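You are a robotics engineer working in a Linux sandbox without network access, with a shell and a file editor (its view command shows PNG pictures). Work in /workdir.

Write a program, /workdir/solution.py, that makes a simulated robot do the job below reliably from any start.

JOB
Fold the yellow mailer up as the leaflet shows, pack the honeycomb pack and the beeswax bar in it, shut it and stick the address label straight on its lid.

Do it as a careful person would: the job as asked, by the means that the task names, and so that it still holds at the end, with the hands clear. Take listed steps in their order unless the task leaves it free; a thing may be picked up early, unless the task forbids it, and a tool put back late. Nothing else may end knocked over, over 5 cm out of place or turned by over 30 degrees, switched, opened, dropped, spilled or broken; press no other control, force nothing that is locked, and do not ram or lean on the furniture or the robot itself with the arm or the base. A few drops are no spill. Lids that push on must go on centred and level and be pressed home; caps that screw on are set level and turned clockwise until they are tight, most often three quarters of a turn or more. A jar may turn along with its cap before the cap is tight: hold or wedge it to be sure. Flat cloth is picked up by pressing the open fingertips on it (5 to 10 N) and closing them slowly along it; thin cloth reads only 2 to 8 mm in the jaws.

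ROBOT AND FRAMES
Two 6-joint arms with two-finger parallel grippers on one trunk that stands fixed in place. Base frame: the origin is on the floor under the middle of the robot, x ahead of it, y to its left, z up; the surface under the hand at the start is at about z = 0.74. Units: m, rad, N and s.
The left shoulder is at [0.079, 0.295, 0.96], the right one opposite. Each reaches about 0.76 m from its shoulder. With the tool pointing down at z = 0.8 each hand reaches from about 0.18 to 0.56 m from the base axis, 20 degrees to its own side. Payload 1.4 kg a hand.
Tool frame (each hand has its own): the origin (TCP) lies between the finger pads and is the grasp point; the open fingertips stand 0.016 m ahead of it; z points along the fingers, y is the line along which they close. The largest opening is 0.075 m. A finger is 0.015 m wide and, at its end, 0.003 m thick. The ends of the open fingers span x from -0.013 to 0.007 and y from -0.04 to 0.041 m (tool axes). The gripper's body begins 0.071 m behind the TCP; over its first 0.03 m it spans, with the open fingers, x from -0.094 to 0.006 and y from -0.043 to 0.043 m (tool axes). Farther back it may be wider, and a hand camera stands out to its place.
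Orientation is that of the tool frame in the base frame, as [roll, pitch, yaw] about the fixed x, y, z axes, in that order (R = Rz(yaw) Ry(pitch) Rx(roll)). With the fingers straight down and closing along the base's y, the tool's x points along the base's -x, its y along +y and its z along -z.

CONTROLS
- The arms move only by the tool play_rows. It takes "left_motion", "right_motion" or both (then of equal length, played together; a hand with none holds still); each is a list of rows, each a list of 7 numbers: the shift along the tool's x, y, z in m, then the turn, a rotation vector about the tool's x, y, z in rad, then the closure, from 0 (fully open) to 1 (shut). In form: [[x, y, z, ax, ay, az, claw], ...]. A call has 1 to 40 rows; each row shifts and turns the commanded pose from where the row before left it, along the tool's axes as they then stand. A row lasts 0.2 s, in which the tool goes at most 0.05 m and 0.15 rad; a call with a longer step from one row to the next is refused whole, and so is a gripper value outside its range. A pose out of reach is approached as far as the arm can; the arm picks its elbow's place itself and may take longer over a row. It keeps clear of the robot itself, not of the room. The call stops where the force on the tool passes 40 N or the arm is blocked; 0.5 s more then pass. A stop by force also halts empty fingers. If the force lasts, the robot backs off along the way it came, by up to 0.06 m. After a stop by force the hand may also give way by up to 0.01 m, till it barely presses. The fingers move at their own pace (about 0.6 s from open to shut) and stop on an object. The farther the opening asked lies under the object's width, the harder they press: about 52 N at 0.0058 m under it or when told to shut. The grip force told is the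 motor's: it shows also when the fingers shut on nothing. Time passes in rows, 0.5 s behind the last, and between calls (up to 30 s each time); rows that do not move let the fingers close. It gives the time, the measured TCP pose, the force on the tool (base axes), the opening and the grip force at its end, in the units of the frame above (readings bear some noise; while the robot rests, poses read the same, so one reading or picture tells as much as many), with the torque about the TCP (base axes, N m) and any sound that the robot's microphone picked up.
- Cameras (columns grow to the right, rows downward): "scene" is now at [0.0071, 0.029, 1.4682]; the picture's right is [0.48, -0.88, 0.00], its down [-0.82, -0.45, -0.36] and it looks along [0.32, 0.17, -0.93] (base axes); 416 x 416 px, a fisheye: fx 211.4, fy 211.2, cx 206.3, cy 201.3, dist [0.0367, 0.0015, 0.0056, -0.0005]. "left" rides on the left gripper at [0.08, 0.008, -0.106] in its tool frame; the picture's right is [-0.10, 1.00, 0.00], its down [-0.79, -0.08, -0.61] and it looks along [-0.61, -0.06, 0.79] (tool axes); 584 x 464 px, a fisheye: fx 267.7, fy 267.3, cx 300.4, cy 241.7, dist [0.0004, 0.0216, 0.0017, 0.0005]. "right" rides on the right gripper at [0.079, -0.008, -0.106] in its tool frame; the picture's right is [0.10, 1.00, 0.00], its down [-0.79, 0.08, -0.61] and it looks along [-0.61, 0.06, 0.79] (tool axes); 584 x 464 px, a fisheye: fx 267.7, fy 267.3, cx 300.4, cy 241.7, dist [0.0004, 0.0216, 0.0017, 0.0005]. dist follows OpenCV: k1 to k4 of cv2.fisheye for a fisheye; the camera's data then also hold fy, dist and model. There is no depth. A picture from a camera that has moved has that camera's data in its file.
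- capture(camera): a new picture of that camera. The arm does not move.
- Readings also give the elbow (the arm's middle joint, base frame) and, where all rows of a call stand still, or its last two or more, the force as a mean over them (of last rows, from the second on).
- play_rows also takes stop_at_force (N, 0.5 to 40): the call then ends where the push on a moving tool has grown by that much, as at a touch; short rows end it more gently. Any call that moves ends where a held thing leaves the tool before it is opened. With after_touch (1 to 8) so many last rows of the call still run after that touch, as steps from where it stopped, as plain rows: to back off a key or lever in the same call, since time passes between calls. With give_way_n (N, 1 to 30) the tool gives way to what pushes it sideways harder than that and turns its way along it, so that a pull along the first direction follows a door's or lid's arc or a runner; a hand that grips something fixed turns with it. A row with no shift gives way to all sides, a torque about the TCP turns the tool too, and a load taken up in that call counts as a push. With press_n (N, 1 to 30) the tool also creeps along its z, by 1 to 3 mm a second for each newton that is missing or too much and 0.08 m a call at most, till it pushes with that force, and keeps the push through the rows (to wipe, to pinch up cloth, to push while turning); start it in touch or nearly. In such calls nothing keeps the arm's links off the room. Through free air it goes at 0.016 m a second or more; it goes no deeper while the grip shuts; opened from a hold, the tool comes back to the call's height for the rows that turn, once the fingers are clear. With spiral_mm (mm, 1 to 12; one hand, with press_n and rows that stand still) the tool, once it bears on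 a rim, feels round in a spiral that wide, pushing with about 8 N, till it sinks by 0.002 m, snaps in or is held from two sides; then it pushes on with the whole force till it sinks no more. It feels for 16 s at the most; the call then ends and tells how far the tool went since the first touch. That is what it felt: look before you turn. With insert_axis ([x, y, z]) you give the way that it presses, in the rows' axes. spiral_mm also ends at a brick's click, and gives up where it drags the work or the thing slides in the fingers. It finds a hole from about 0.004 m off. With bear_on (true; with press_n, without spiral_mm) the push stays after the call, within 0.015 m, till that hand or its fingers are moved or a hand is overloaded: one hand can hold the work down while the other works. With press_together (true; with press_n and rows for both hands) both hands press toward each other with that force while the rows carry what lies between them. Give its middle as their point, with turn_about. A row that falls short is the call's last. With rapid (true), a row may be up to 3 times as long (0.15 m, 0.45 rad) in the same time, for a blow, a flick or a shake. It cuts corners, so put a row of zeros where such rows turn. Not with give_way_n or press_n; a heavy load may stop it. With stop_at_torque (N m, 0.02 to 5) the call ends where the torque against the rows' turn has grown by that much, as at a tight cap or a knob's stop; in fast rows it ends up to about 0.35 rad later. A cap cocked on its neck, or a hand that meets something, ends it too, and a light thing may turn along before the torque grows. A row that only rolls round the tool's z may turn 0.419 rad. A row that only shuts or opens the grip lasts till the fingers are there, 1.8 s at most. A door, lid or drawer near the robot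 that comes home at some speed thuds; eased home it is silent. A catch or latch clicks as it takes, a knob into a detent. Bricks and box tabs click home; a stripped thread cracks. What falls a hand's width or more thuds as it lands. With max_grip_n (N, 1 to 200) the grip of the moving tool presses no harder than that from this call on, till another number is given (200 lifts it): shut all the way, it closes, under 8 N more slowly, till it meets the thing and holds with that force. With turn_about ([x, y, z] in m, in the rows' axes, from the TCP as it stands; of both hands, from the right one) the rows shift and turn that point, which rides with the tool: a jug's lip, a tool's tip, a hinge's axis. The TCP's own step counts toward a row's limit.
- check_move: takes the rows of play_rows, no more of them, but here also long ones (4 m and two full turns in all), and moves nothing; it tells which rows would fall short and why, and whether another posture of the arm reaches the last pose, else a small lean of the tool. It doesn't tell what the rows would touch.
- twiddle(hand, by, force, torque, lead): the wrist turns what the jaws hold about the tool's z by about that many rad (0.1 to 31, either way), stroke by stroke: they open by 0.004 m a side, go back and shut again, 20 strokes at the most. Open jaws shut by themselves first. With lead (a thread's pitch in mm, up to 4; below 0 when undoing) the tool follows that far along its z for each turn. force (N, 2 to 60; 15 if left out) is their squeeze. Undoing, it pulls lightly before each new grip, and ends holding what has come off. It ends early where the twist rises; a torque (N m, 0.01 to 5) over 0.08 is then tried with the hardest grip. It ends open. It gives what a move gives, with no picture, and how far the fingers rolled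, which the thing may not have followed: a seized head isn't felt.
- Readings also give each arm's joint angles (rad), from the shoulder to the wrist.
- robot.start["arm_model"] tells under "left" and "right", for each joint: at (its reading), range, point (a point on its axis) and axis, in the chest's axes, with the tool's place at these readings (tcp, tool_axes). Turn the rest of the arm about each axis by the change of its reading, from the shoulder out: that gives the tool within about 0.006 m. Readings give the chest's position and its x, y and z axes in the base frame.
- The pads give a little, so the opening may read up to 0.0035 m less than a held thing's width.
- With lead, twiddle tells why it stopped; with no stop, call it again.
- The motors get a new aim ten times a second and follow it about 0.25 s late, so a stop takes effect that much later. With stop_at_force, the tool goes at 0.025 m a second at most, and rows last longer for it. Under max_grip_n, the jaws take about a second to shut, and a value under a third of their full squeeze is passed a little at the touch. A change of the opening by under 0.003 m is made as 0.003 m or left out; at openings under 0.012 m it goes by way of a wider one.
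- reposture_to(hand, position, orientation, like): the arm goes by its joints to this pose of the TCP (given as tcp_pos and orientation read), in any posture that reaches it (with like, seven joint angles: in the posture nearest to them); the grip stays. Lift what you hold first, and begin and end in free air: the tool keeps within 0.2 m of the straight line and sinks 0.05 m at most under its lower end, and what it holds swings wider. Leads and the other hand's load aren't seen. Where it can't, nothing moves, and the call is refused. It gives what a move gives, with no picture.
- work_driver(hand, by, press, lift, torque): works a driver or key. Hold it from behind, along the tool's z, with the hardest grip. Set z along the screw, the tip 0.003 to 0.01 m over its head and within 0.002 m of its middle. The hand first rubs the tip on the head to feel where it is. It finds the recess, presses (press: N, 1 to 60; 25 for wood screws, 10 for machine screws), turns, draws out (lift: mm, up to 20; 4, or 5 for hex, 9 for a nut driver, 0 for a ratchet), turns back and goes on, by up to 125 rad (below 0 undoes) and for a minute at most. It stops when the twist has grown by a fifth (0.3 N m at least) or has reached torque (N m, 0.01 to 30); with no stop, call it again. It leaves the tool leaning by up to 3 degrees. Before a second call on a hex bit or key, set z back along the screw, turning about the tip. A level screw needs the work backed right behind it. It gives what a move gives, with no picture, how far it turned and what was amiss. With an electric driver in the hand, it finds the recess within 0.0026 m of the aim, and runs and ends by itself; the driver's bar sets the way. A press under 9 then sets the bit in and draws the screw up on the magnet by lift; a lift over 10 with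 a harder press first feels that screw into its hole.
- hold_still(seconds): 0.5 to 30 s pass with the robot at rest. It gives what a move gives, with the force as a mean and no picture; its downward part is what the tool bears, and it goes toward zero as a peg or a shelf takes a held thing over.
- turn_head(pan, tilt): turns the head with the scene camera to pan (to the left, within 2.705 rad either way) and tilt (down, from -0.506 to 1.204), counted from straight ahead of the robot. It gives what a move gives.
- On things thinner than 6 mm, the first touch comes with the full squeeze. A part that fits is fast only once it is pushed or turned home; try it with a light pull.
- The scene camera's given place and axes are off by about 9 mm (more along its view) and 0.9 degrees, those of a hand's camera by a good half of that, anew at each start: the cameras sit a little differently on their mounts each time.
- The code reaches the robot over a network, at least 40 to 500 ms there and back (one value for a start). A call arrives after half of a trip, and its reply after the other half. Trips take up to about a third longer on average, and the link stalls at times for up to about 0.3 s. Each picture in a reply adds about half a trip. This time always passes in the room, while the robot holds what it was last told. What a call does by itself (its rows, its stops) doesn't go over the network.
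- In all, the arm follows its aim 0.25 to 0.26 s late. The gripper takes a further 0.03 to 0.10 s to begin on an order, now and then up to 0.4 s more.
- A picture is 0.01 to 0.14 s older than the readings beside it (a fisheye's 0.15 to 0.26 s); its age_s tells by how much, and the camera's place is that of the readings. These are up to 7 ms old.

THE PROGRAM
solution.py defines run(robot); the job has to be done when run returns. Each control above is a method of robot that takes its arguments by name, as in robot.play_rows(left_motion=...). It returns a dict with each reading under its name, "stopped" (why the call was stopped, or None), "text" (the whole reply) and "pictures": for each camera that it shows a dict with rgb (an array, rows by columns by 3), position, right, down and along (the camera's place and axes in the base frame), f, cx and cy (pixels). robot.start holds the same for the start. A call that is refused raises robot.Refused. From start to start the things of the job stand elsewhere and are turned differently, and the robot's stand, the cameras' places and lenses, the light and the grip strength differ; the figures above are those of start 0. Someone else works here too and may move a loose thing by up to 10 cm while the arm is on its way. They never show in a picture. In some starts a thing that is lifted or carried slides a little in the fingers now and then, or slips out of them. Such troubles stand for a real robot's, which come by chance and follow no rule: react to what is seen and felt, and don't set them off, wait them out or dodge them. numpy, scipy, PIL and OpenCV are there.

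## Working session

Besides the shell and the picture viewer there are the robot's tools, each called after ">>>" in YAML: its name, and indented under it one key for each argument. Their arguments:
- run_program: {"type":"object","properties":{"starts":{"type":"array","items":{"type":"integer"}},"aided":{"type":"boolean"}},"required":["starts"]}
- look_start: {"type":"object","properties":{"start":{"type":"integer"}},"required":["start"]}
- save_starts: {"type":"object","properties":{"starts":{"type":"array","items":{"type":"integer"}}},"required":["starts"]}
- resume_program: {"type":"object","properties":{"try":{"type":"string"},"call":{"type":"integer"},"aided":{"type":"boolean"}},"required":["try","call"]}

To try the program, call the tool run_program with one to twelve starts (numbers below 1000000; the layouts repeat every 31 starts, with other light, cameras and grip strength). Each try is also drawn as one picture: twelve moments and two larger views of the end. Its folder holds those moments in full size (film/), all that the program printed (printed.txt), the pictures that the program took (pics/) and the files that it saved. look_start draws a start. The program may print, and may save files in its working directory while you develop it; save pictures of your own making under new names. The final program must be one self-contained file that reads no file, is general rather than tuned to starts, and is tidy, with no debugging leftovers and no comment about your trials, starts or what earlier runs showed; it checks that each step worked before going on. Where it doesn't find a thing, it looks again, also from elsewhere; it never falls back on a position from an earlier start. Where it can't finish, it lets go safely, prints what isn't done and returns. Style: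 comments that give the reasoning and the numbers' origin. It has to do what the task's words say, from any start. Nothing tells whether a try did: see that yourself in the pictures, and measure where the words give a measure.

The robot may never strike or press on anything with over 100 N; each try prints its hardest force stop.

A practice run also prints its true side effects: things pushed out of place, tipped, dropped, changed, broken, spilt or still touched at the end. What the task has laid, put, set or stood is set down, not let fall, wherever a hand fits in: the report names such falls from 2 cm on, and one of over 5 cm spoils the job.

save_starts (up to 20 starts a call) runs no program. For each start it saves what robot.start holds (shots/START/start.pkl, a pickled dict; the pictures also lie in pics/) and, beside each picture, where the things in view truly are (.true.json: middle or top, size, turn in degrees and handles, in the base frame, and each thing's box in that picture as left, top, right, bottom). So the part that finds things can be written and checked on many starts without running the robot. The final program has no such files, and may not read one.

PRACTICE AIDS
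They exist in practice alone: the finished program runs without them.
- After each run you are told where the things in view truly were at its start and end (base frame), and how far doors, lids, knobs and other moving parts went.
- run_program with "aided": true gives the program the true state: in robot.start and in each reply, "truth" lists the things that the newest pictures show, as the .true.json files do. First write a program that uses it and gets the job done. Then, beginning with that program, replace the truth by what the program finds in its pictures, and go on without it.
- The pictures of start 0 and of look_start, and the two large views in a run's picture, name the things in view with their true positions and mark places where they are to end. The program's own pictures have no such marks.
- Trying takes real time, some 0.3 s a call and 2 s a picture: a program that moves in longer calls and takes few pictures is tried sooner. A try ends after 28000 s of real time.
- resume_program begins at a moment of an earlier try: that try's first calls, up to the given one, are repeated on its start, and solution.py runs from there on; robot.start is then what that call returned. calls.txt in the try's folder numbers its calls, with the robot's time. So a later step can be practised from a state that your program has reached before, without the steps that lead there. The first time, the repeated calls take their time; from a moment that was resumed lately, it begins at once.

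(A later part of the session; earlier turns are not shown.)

View /workdir/v.png

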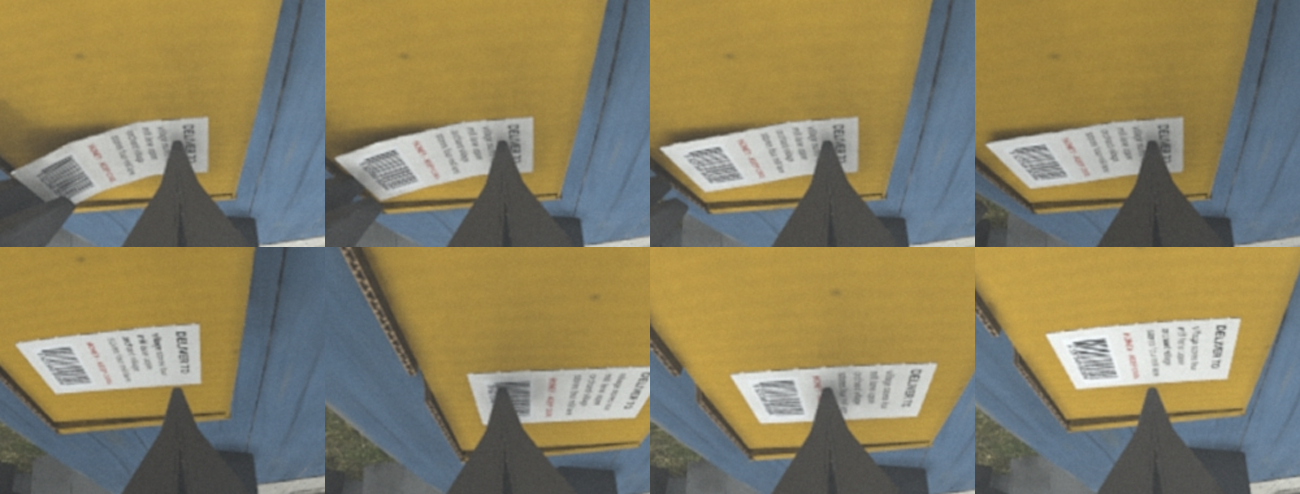

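```bash
cd /workdir/dev
cp e.py e_label_exp.py; cat fit0.py; echo; cat cal0.py; echo; cat cal1.py
```

```text
from util import *
from scipy.spatial.transform import Rotation as Rot
from scipy.optimize import least_squares
from scipy.ndimage import map_coordinates
HALF=[(11,-116.5),(94.7,-116.5),(95,-114),(125,-114),(147,-102),(147,-62),None,(152,-58),(156,-58),(163,-55.5),(219,-55.5),(219,55.5),(163,55.5),(156,58),(152,58),None,(147,62),(147,102),(125,114),(100,114),None,(95,122),(112,135),(129,172),(129,215),(87,228),None,(82,235),(82,268),(78,279),(67,283),(0,283)]
def samples(half,step=4):
    P=[];N=[]
    for a,b in zip(half[:-1],half[1:]):
        if a is None or b is None: continue
        a=np.array(a,float);b=np.array(b,float);L=np.linalg.norm(b-a)
        n=int(L/step)
        for t in (np.arange(n)+.5)/max(n,1):
            d=(b-a)/L
            P.append(a+(b-a)*t);N.append([d[1],-d[0]])
    P=np.array(P);N=np.array(N)
    return np.r_[P,P*[-1,1]]/1000,np.r_[N,N*[-1,1]]
def yel(rgb):
    f=cv2.GaussianBlur(rgb.astype(np.float32),(0,0),0.7)
    return (f[...,0]+f[...,1])/2-f[...,2]
def moved(p,x):
    R=Rot.from_rotvec(x[:3]).as_matrix();q=dict(p)
    for k in('right','down','along'): q[k]=R@p[k]
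    q['position']=p['position']+x[3:6]
    return q
def ortho(p):
    q=dict(p);U,_,V=np.linalg.svd(np.c_[p['right'],p['down'],p['along']]);R=U@V
    q['right'],q['down'],q['along']=R.T;return q
def fit(p,o,ex,ey,half=HALF):
    p=ortho(p)
    P,N=samples(half);W=o+P[:,:1]*ex+P[:,1:]*ey;WN=N[:,:1]*ex+N[:,1:]*ey
    Y=yel(p['rgb']);x=np.zeros(6)
    for rad in(25,18,12,8,5,3,3):
        q=moved(p,x);uv=project(q,W)
        t=project(q,W+0.001*np.cross([0,0,1],WN))-uv;t/=np.linalg.norm(t,axis=1)[:,None]
        n=np.c_[t[:,1],-t[:,0]];sg=np.sign(np.sum(n*(project(q,W+0.001*WN)-uv),1));n*=sg[:,None]
        s=np.arange(-rad-2,rad+2.01,0.5)
        S=uv[:,None]+s[None,:,None]*n[:,None]
        v=map_coordinates(Y,[S[...,1],S[...,0]],order=1)
        g=v[:,:-8]-v[:,8:]; g2=v[:,2:-6]-v[:,6:-2]
        good=(v[:,8:]<-8)&(v[:,:-8]>50)
        sc=np.where(good,g2,0)
        k=np.argmax(sc,1);ok=(sc.max(1)>20)&(k>0)&(k<sc.shape[1]-1)
        i=np.arange(len(k));k=np.clip(k,1,sc.shape[1]-2)
        a,b,c=g2[i,k-1],g2[i,k],g2[i,k+1]
        off=s[4:-4][k]+0.5*np.clip(0.5*(a-c)/(a-2*b+c-1e-9),-1,1)
        E=uv+off[:,None]*n
        f=lambda x:np.r_[np.sum((project(moved(p,x),W[ok])-E[ok])*n[ok],1),x[:3]/0.1,x[3:]/0.02]
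        r=least_squares(f,x,loss='cauchy',f_scale=max(rad/6,0.5));x=r.x
    return moved(p,x),x,ok.sum(),np.median(np.abs(r.fun))
if __name__=='__main__':
    st,log=pickle.load(open('/workdir/runs/006_start23/log.pkl','rb'))
    a=np.radians(-89.3);ex=np.array([np.cos(a),np.sin(a),0]);ey=np.array([-ex[1],ex[0],0])
    o=np.array([0.359,-0.012,0.7428])
    ims=[]
    for l in log:
        q,x,n,m=fit(l[3],o,ex,ey)
        h=l[0];tcp=np.array(l[2][h+'_tcp_pos'])
        dt=Rot.from_rotvec(x[:3]).apply(tcp-l[3]['position'])+q['position']-tcp
        print(h,np.round(np.degrees(x[:3]),1),np.round(x[3:]*1000,1),'tcp',np.round(dt*1000,1),n,round(m,2),np.round(l[2][h+'_joint angles'],1),'cmd',np.round((tcp-l[1][0])*1000,1))
        if n>150 and m<0.6:
            im=rect(q,o+ey*0.083,ex,-ey,1380,1260,1/3000);ims+=[im,im[:,::-1]]
    M=np.median(ims,0).astype(np.uint8)
    Image.fromarray(M).save('/workdir/blank.png')
    M=M[:,660:].copy()
    for x in range(0,230,10):
        cv2.line(M,(30+x*3,0),(30+x*3,6),(0,0,0)); 
        if x%20==0: cv2.putText(M,str(x),(20+x*3,20),0,0.4,(255,255,255))
    for y in range(-120,300,10):
        for x in range(0,230,10): M[np.clip(630-(y-83)*3,0,1259),30+x*3]=(255,0,0) if (x%50 or y%50) else (0,0,0)
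        if y%20==0: cv2.putText(M,str(y),(0,634-(y-83)*3),0,0.4,(0,0,0))
    Image.fromarray(M).save('/workdir/v.png')
HALF2=[(11,-116.5),(94.7,-116.5),None,(96,-114.8),(123,-113),(148.5,-100),(148.5,-66),None,(158,-56.5),(218,-53.5),(218,-44),None,(220.5,-40),(220.5,-22),None,(218,-18),(218,18),None,(220.5,22),(220.5,40),None,(218,44),(218,53.5),(158,56.5),None,(148.5,66),(148.5,100),(123,113.5),(104,114.5),None,(100,123.5),(110,131),(122,146),(135.5,168),(135.5,209),(90,224.5),None,(82.5,235),(82.5,262),(80,274),(74,281),(64,284),(0,284)]

from fit0 import *
import sys
def axes(model,q):
    R=np.eye(3);t=np.zeros(3);out=[]
    for j in (0,1,3,4,5,6):
        a=R@np.array(model['axis'][j]);a/=np.linalg.norm(a);p=R@np.array(model['point'][j])+t
        out.append((a,p+[0,0,0.96]))
        Q=Rot.from_rotvec(a*(q[j]-model['at'][j])).as_matrix()
        R=Q@R;t=Q@(t-p)+p
    return out,R@model['tcp']+t+[0,0,0.96]
def getdata(path,o,yaw):
    st,log=pickle.load(open(path,'rb'))
    a=np.radians(yaw);ex=np.array([np.cos(a),np.sin(a),0]);ey=np.array([-ex[1],ex[0],0])
    D={'left':[],'right':[]}
    for l in log:
        q,x,n,m=fit(l[3],o,ex,ey,HALF2)
        if n<150 or m>0.8: continue
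        h=l[0];tcp=np.array(l[2][h+'_tcp_pos']);R=Rot.from_euler('xyz',l[2][h+'_orientation']).as_matrix()
        ax,t=axes(st['arm_model'][h],l[2][h+'_joint angles'])
        D[h].append(dict(x=x,cam=l[3]['position'],tcp=tcp,R=R,ax=ax,fk=t-tcp,m=m,q=l[2][h+'_joint angles']))
    return D
def grav(d):
    ax=d['ax'];pts=[(ax[1][1]+ax[2][1])/2,(ax[2][1]+ax[3][1])/2,ax[3][1],ax[4][1],d['tcp']+d['R']@[-0.04,0,-0.09]]
    ms=[1.4,1.0,0.45,0.4,0.9];out=[]
    for j,(a,p) in enumerate(ax):
        out.append(sum(a@np.cross(pts[k]-p,[0,0,-9.81*ms[k]]) for k in range(5) if k>=j-1))
    return np.array(out)
def J(d):
    return np.array([np.r_[a,np.cross(a,d['cam']-p)] for a,p in d['ax']]).T
def Jm(d):
    R=d['R'];return np.block([[R,np.zeros((3,3))],[np.zeros((3,3)),R]])
if __name__=='__main__':
    np.set_printoptions(precision=2,suppress=True,linewidth=150)
    D=getdata('/workdir/runs/006_start23/log.pkl',np.array([0.359,-0.012,0.7428]),-89.3)
    for h in D:
        print(h,np.abs([d['fk'] for d in D[h]]).max(0)*1000,np.array([d['m'] for d in D[h]]))
        for name in('off','off+grav','off+base'):
            A=[];b=[]
            for d in D[h]:
                B=np.array([np.r_[[0,0,1],np.cross([0,0,1],d['cam']-[.36,0,0])],[0,0,0,1,0,0],[0,0,0,0,1,0]]).T
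                cols=[J(d)*0.03,Jm(d)*[.01,.01,.01,.004,.004,.004],B*[.005,.0005,.0005]]
                if 'grav' in name: cols.append(J(d)*grav(d)*[0,.003,.003,.02,.02,.05])
                if 'base' in name: cols.append(np.array([np.r_[e,np.cross(e,d['cam']-d['ax'][0][1])] for e in np.eye(3)]+list(np.eye(6)[3:])).T*[.02,.02,.02,.003,.003,.003])
                W=np.array([1/.002]*3+[1/.0007]*3)
                A.append(np.hstack(cols)*W[:,None]);b.append(d['x']*W)
            A=np.vstack(A);b=np.concatenate(b)
            x=np.linalg.solve(A.T@A+np.eye(A.shape[1]),A.T@b)
            r=((A@x-b).reshape(-1,6)/W)
            print(name,'rms deg',np.degrees(r[:,:3].std(0)),'mm',r[:,3:].std(0)*1000,'\n   off',np.degrees(x[:6]*.03),x[6:])

from cal0 import *
D=getdata('/workdir/runs/006_start23/log.pkl',np.array([0.359,-0.012,0.7428]),-89.3)
out={}
for h in D:
    A=[];b=[]
    S=np.r_[[0.03]*6,.02,.02,.02,.003,.003,.003,.01,.01,.01,.004,.004,.004]
    for d in D[h]:
        cols=[J(d),np.array([np.r_[e,np.cross(e,d['cam']-d['ax'][0][1])] for e in np.eye(3)]+list(np.eye(6)[3:])).T,Jm(d)]
        W=np.array([1/.002]*3+[1/.0007]*3)
        A.append(np.hstack(cols)*S*W[:,None]);b.append(d['x']*W)
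    A=np.vstack(A);b=np.concatenate(b)
    out[h]=np.round(np.linalg.solve(A.T@A+np.eye(18),A.T@b)*S,5).tolist()
print('CAL23=',out)
```

```bash
cd /workdir; ls; ls dev; wc -l dev/*.py
```

```text
__pycache__
blank.png
dev
m_scene.png
pics
runs
shots
solution.py
start0
tab.py
v.png
v2.png
base0.py
cal0.py
cal1.py
dry.py
e.py
e_label_exp.py
e_main.py
fit0.py
kfit.py
kfit2.py
last.sh
lg.sh
mk.py
mk.sh
p_box.py
p_core.py
p_ops.py
util.py
view.py
x_dev.py
   31 dev/base0.py
   49 dev/cal0.py
   13 dev/cal1.py
   40 dev/dry.py
   79 dev/e.py
   79 dev/e_label_exp.py
   18 dev/e_main.py
   72 dev/fit0.py
   17 dev/kfit.py
   15 dev/kfit2.py
   11 dev/mk.py
   93 dev/p_box.py
  307 dev/p_core.py
  513 dev/p_ops.py
   45 dev/util.py
   89 dev/view.py
   88 dev/x_dev.py
 1559 total
```

```bash
cd /workdir/dev; cat p_core.py
```

```text
import time

import cv2
import numpy as np
from scipy.ndimage import map_coordinates
from scipy.optimize import least_squares
from scipy.spatial import ConvexHull, cKDTree
from scipy.spatial.transform import Rotation

HANDS = ("left", "right")
TABLE = 0.74
UP = np.array([0.0, 0.0, 1.0])


def unit(v):
    v = np.asarray(v, float)
    return v / np.linalg.norm(v)


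def rot(v):
    """Rotation matrix of a rotation vector (Rodrigues)."""
    return cv2.Rodrigues(np.asarray(v, float))[0]


def rotvec(R):
    return Rotation.from_matrix(R).as_rotvec()


def rx(deg):
    return rot([np.radians(deg), 0, 0])


def ry(deg):
    return rot([0, np.radians(deg), 0])


def rz(deg):
    return rot([0, 0, np.radians(deg)])


def cross(a, b):
    return np.array([a[1] * b[2] - a[2] * b[1], a[2] * b[0] - a[0] * b[2], a[0] * b[1] - a[1] * b[0]])


DOWN = np.diag([-1.0, 1.0, -1.0])
TIP = np.array([0.0, 0.0, 0.016])
JOINTS = [0, 1, 3, 4, 5, 6]
STIFFNESS = np.array([250, 300, 250, 12, 12, 9.0])


def skin(corners, spacing):
    """Points all over the convex hull of some corners, about spacing apart."""
    corners, points = np.array(corners, float), []
    for a, b, c in corners[ConvexHull(corners).simplices]:
        n = int(max(np.linalg.norm(b - a), np.linalg.norm(c - a), np.linalg.norm(c - b)) / spacing) + 1
        points += [a + (b - a) * i / n + (c - a) * j / n for i in range(n + 1) for j in range(n + 1 - i)]
    points = np.array(points)
    return points[np.unique(np.round(points / spacing), axis=0, return_index=True)[1]]


def block(xs, ys, zs):
    return np.array([[x, y, z] for x in xs for y in ys for z in zs], float)


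def tube(a, b, radius, rings):
    u = unit(cross(b - a, [0.3, 0.5, 0.8]))
    v = cross(unit(b - a), u)
    turn = np.arange(10)[:, None] * np.pi / 5
    return (np.linspace(a, b, rings)[:, None] + radius * (np.cos(turn) * u + np.sin(turn) * v)).reshape(-1, 3)


# The hand's shape in tool axes. A finger is a triangular blade: straight on the camera's side, sloping by 45 degrees on
# the other, 3 mm thick at its end. Behind it come the gripper's body, its motor and the camera on a stalk.
BLADE = np.r_[skin(np.r_[block((6, -6), (0, 3), (16,)), block((6,), (0, 22), (-55,)), block((-60,), (0, 24), (-35, -55))], 6),
              skin(np.r_[block((6,), (0, 22), (-55, -71)), block((-60,), (0, 24), (-35,)), block((-100,), (0, 28), (-45, -71))], 10)] / 1000
PALM = np.r_[skin(block((-94, 6), (-43, 43), (-101, -71)), 12), tube(np.array([-44, 0, -101]), np.array([-44, 0, -200]), 33, 7),
             tube(np.array([-10, 0, -100]), np.array([80, 0, -122]), 12, 8), skin(block((68, 98), (-22, 22), (-136, -104)), 10)] / 1000


class Arm:
    """One arm's kinematics, as read and as it truly stands."""

    load = np.zeros((0, 3))

    def __init__(self, name, start):
        m = start["arm_model"][name]
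        self.name = name
        chest = np.array(start["chest position"])
        self.at = np.array(m["at"])[JOINTS]
        self.range = np.array(m["range"])[JOINTS]
        self.point = np.array(m["point"])[JOINTS] + chest
        self.axis = np.array([unit(m["axis"][j]) for j in JOINTS])
        self.tcp = np.array(m["tcp"]) + chest
        self.tool = Rotation.from_matrix(np.array(m["tool_axes"]).T).as_matrix()
        # errors: 6 joint offsets, foot turn and shift, camera mount turn and shift
        self.err = np.zeros(18)
        self.aim = None
        self.miss = 0.0
        self.read(start)
        self.sync()
        self.q_home = self.q

    def read(self, reply):
        n = self.name
        self.q = np.array(reply[n + "_joint angles"])[JOINTS]
        self.p = np.array(reply[n + "_tcp_pos"])
        self.R = Rotation.from_euler("xyz", reply[n + "_orientation"]).as_matrix()
        self.force = np.array(reply.get(n + "_mean force", reply[n + "_wrist_force"]))
        self.width = reply[n + "_grip_width"]

    def sync(self):
        self.cmd = (self.p, self.R)
        self.aim = Aim(*self.pose(), self.aim.claw if self.aim else 0.0)
        self.q_goal = self.q

    def chain(self, q):
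        R, t = np.eye(3), np.zeros(3)
        axes, points = [], []
        for j in range(6):
            a, p = R @ self.axis[j], R @ self.point[j] + t
            axes.append(a)
            points.append(p)
            Q = rot(a * (q[j] - self.at[j]))
            R, t = Q @ R, Q @ (t - p) + p
        return R @ self.tcp + t, R @ self.tool, np.array(axes), np.array(points)

    def true_chain(self, q, err=None):
        err = self.err if err is None else err
        p, R, axes, points = self.chain(q + err[:6])
        F, foot = rot(err[6:9]), self.point[0]
        return F @ (p - foot) + foot + err[9:12], F @ R, axes @ F.T, (points - foot) @ F.T + foot + err[9:12]

    def exact_q(self):
        """Joint angles refined by the pose reading, which has more digits."""
        p, R, axes, points = self.chain(self.q)
        J = np.vstack([np.cross(axes, p - points).T, axes.T * 0.1])
        e = np.r_[self.p - p, rotvec(self.R @ R.T) * 0.1]
        return self.q + np.linalg.solve(J.T @ J + 1e-4 * np.eye(6), J.T @ e)

    def pose(self):
        """True place of the shut fingertips and the tool's axes."""
        p, R = self.true_chain(self.exact_q())[:2]
        return p + R @ TIP, R

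    def solve(self, tip, R, q):
        """Joint angles for a true pose, and how far they miss it."""
        p = tip - R @ TIP
        for _ in range(40):
            pq, Rq, axes, points = self.true_chain(q)
            e = np.r_[p - pq, rotvec(R @ Rq.T) * 0.2]
            miss = np.linalg.norm(e)
            if miss < 2e-5:
                break
            J = np.vstack([np.cross(axes, pq - points).T, axes.T * 0.2])
            step = np.linalg.solve(J.T @ J + 1e-5 * np.eye(6), J.T @ e)
            step *= min(1.0, 0.4 / np.abs(step).max())
            new = np.clip(q + step, self.range[:, 0] + 0.01, self.range[:, 1] - 0.01)
            if np.abs(new - q).max() < 1e-5:
                break
            q = new
        return q, miss

    def posture(self, aim):
        """The joint angles for an aim; None unless there is room to spare at the joints and the elbow is not yet straight."""
        # the fourth joint lies about 0.25 m behind the fingertips, which rules most poses out at once
        if np.linalg.norm(aim.tip() + aim.R @ [-0.044, 0, -0.256] - self.point[1]) > 0.55:
            return None
        q, miss = self.solve(aim.tip(), aim.R, self.q_home)
        points = self.chain(q)[3]
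        spare = np.minimum(q - self.range[:, 0], self.range[:, 1] - q).min()
        return q if miss < 1e-3 and spare > 0.08 and np.linalg.norm(points[3] - points[1]) < 0.497 else None

    def aim_at(self, q, claw):
        p, R = self.true_chain(q)[:2]
        return Aim(p + R @ TIP, R, claw)

    def shape(self, q, claw):
        """Points on the hand, the wrist and the forearm."""
        p, R, axes, at = self.true_chain(q)
        finger = BLADE + [0, 0.0375 * (1 - claw), 0]
        return np.r_[np.r_[finger, finger * [1, -1, 1], PALM, self.load] @ R.T + p, tube(at[3] - 0.038 * axes[3], at[3] + 0.038 * axes[3], 0.033, 5),
                     tube(at[4] - 0.07 * axes[4], at[4] + 0.02 * axes[4], 0.03, 6), tube(at[3], at[2] + 0.04 * UP, 0.03, 14)]

    def sweep(self, aims):
        return np.vstack([self.shape(self.solve(aim.tip(), aim.R, self.q_home)[0], aim.claw) for aim in aims])

    def row(self, aim):
        """The row that takes the commanded pose to an aim."""
        self.q_goal, miss = self.solve(aim.tip(), aim.R, self.q_goal)
        self.miss = max(self.miss, miss)
        axes, points = self.true_chain(self.q_goal)[2:]
        p, R = self.chain(self.q_goal + (np.cross(axes, aim.p - points) @ aim.push + axes @ aim.twist) / STIFFNESS)[:2]
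        p0, R0 = self.cmd
        shift, turn = R0.T @ (p - p0), rotvec(R0.T @ R)
        # a row that would be too long is cut to the limit; the next one makes up for it
        part = 1 / max(1, np.linalg.norm(shift) / 0.0495, np.linalg.norm(turn) / 0.149)
        self.cmd, self.aim = (p0 + R0 @ shift * part, R0 @ rot(turn * part)), aim
        return [float(v) for v in np.r_[shift * part, turn * part, aim.claw]]

    def where(self):
        """True place of the tool point that the last aim was about."""
        tip, R = self.pose()
        return tip + R @ (self.aim.at - TIP)


class Aim:
    """Where a point of the tool (at) is to be, the tool's axes, the closure and the force it is to exert."""

    twist = np.zeros(3)

    def __init__(self, p, R, claw, at=TIP, push=(0, 0, 0), twist=(0, 0, 0)):
        self.p, self.R, self.claw = np.asarray(p, float), R, float(claw)
        self.at, self.push, self.twist = np.asarray(at, float), np.asarray(push, float), np.asarray(twist, float)

    def tip(self):
        return self.p + self.R @ (TIP - self.at)

    def but(self, shift=0.0, **changes):
        values = dict(p=self.p + shift, R=self.R, claw=self.claw, at=self.at, push=self.push, twist=self.twist)
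        return Aim(**{**values, **changes})

    def turned(self, point, Q):
        return self.but(p=point + Q @ (self.p - point), R=Q @ self.R)

    def toward(self, other, t):
        p = self.p + self.R @ (other.at - self.at)
        R = self.R @ rot(rotvec(self.R.T @ other.R) * t)
        return Aim(p + (other.p - p) * t, R, other.claw, other.at, self.push + (other.push - self.push) * t,
                   self.twist + (other.twist - self.twist) * t)


class Rig:
    def __init__(self, robot):
        self.robot = robot
        self.reply = robot.start
        self.arms = {h: Arm(h, robot.start) for h in HANDS}

    def note(self, reply):
        self.reply = reply
        for arm in self.arms.values():
            arm.read(reply)
        return reply

    def anchor(self, hand):
        """Rows are relative; an absolute order to stay put tells what the commanded pose is."""
        arm = self.arms[hand]
        p, R = arm.p, arm.R
        try:
            self.note(self.robot.reposture_to(hand=hand, position=p.tolist(), like=list(self.reply[hand + "_joint angles"]),
                                              orientation=Rotation.from_matrix(R).as_euler("xyz").tolist()))
        except self.robot.Refused:
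            pass
        arm.sync()
        arm.cmd = (p, R)

    def move(self, paths, step=0.035, turn=0.12, rest=0, **options):
        """paths: {hand: [Aim, ...]}, equally long; straight lines between."""
        arms = [self.arms[h] for h in paths]
        rows = {h: [] for h in paths}
        for goals in zip(*paths.values()):
            starts = [a.aim for a in arms]
            n = 1
            for s, g in zip(starts, goals):
                n = max(n, np.linalg.norm(g.tip() - s.tip()) / step, np.linalg.norm(rotvec(s.R.T @ g.R)) / turn,
                        np.linalg.norm(g.push - s.push) / 3)
            n = int(np.ceil(n - 1e-6))
            for a, s, g in zip(arms, starts, goals):
                rows[a.name] += [a.row(s.toward(g, (i + 1) / n)) for i in range(n)]
        for a in arms:
            if a.miss > 0.002:
                print("out of reach", a.name, np.round(a.aim.p * 1000), round(a.miss, 4), np.degrees(a.q_goal))
            a.miss = 0.0
            rows[a.name] += [[0.0] * 6 + [a.aim.claw]] * rest
        for i in range(0, len(rows[arms[0].name]), 40):
            reply = self.note(self.robot.play_rows(**{h + "_motion": r[i:i + 40] for h, r in rows.items()}, **options))
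            if reply["stopped"] or "out of reach" in reply["text"]:
                print("stopped:", reply["stopped"], [l for l in reply["text"].split("\n") if "out of reach" in l])
                for a in arms:
                    self.anchor(a.name)
                return False
        return True

    def go(self, hand, *path, **options):
        return self.move({hand: path}, **options)

    def wait(self, seconds):
        self.note(self.robot.hold_still(seconds=seconds))


def tool(jaws, camera, lean=0.0, pitch=0.0):
    """Tool axes: fingers down, closing along jaws, the camera on the given side; the tips are then swung
    away from the camera by pitch and toward jaws by lean (degrees)."""
    x = cross(UP, jaws)
    x = unit(x) * np.sign(x @ camera)
    R = np.c_[x, cross(-UP, x), -UP]
    return rot(cross(-UP, unit(jaws)) * np.radians(lean)) @ rot(cross(UP, x) * np.radians(pitch)) @ R


def fingertip(R, toward, opening):
    """The tool point at the gripping face's end, on the finger that lies toward this direction. It is the corner
    on the camera's side, which is lowest when the tips swing away from the camera."""
    return TIP + [0.006, np.sign(R[:, 1] @ toward) * opening / 2000, 0]


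def claw(opening):
    """The closure for an opening in mm."""
    return 1 - opening / 75
```

```bash
cd /workdir/dev; cat p_box.py
```

```text
# The blank as it lies flat, in mm: x to its right, y toward the lid, origin in the middle of the floor.
# Each panel: its parent, a point of its crease, the way it points from there, and its outline.
CARD = 2.6
PANELS = {
    "floor": (None, (0, 0), (0, 1), [(-98, -59), (98, -59), (98, 59), (-98, 59)]),
    "front": ("floor", (0, -59), (0, -1), [(-94.7, -59), (-94.7, -116.5), (94.7, -116.5), (94.7, -59)]),
    "back": ("floor", (0, 59), (0, 1), [(94.7, 59), (94.7, 117), (-94.7, 117), (-94.7, 59)]),
    "lid": ("back", (0, 117), (0, 1), [(87, 117), (87, 231.7), (-87, 231.7), (-87, 117)]),
    "tuck": ("lid", (0, 231.7), (0, 1), [(82.5, 231.7), (82.5, 262), (80, 274), (74, 281), (64, 284), (-64, 284),
                                         (-74, 281), (-80, 274), (-82.5, 262), (-82.5, 231.7)]),
}
SIDE_PANELS = {
    "front ear": ("front", (94.7, -88), [(94.7, -114.8), (123, -113.2), (148.5, -100), (148.5, -62), (94.7, -62)]),
    "back ear": ("back", (94.7, 88), [(94.7, 62), (148.5, 62), (148.5, 100), (123, 113.2), (94.7, 114.8)]),
    "wing": ("lid", (87, 188), [(87, 119.5), (100, 123.5), (110, 131), (122, 146), (135.5, 168), (135.5, 209), (87, 225.5)]),
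    "outer": ("floor", (98, 0), [(98, -60.5), (156, -60.5), (156, 60.5), (98, 60.5)]),
    "top": ("outer", (156, 0), [(156, -56.5), (163, -56.3), (163, 56.3), (156, 56.5)]),
    "inner": ("top", (163, 0), [(163, -56.3), (218, -53.5), (218, 53.5), (163, 56.3)]),
}
SIGN = {"left": -1, "right": 1}
for _side, _s in SIGN.items():
    for _name, (_parent, _at, _outline) in SIDE_PANELS.items():
        PANELS[f"{_side} {_name}"] = (f"{_side} {_parent}" if _parent in SIDE_PANELS else _parent, (_s * _at[0], _at[1]), (_s, 0),
                                      [(_s * x, y) for x, y in _outline[::_s]])
FACES = {name: skin([(x, y, z) for x, y in panel[3] for z in (-0.1, 0.1)], 5) for name, panel in PANELS.items()}


class Box:
    """Where the mailer is and how far each crease is folded (degrees)."""

    def __init__(self, x, y, yaw, angles=None):
        self.x, self.y, self.yaw = x, y, yaw
        self.angles = dict.fromkeys(PANELS, 0.0) if angles is None else dict(angles)

    @property
    def R(self):
        return rz(self.yaw)

    def p(self, x, y, z):
        """A place given in the mailer's axes (mm over the table), in the base frame."""
        return np.array([self.x, self.y, TABLE]) + self.R @ np.array([x, y, z], float) / 1000

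    def local(self, p):
        return self.R.T @ (p - [self.x, self.y, TABLE]) * 1000

    def frames(self, angles=None):
        """For each panel the turn and shift that take the flat card's middle plane to the mailer's axes."""
        angles = {**self.angles, **(angles or {})}
        frames = {"floor": (np.eye(3), np.array([0, 0, CARD / 2]))}
        for name, (parent, at, out, _) in PANELS.items():
            if parent:
                R, t = frames[parent]
                Q, at = rot(np.array([out[1], -out[0], 0]) * np.radians(angles[name])), np.array([*at, 0])
                frames[name] = (R @ Q, t + R @ (at - Q @ at))
        return frames

    def on(self, name, point, angles=None):
        """A point of a panel (as given on the flat blank) and the panel's axes, in the base frame."""
        R, t = self.frames(angles)[name]
        return self.p(*(R @ np.array(point, float) + t)), self.R @ R

    def standing(self, angles=None, but=()):
        """Points on all the card that stands clear of the table."""
        points = np.vstack([FACES[name] @ R.T + t for name, (R, t) in self.frames(angles).items() if name not in but])
        return points[points[:, 2] > 12] @ self.R.T / 1000 + self.p(0, 0, 0)

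    def spots(self):
        """Places (mailer's axes) where a fingertip can press: on card that lies flat, away from edges and from what stands."""
        frames = self.frames()
        flat = [np.array(panel[3], np.float32) for name, panel in PANELS.items() if frames[name][0][2, 2] > 0.99]
        spots = np.array([(x, y, CARD) for x in range(-210, 211, 15) for y in range(-105, 280, 15)
                          if any(cv2.pointPolygonTest(outline, (x, y), True) > 11 for outline in flat)])
        standing = self.standing()
        if len(standing):
            tree = cKDTree((standing - self.p(0, 0, 0)) @ self.R[:, :2] * 1000)
            spots = spots[tree.query(spots[:, :2])[0] > 70]
        return spots


class Thing:
    """A block that stands on the table: its middle, the way its length points, and its size in mm."""

    def __init__(self, x, y, yaw, size, base=TABLE):
        self.x, self.y, self.yaw, self.size, self.base = x, y, yaw, size, base

    def p(self, x, y, z):
        return np.array([self.x, self.y, self.base]) + rz(self.yaw) @ np.array([x, y, z], float) / 1000

    def points(self):
        length, width, height = self.size
        return skin(block((-length / 2, length / 2), (-width / 2, width / 2), (0, height)), 6) @ rz(self.yaw).T / 1000 + self.p(0, 0, 0)
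```

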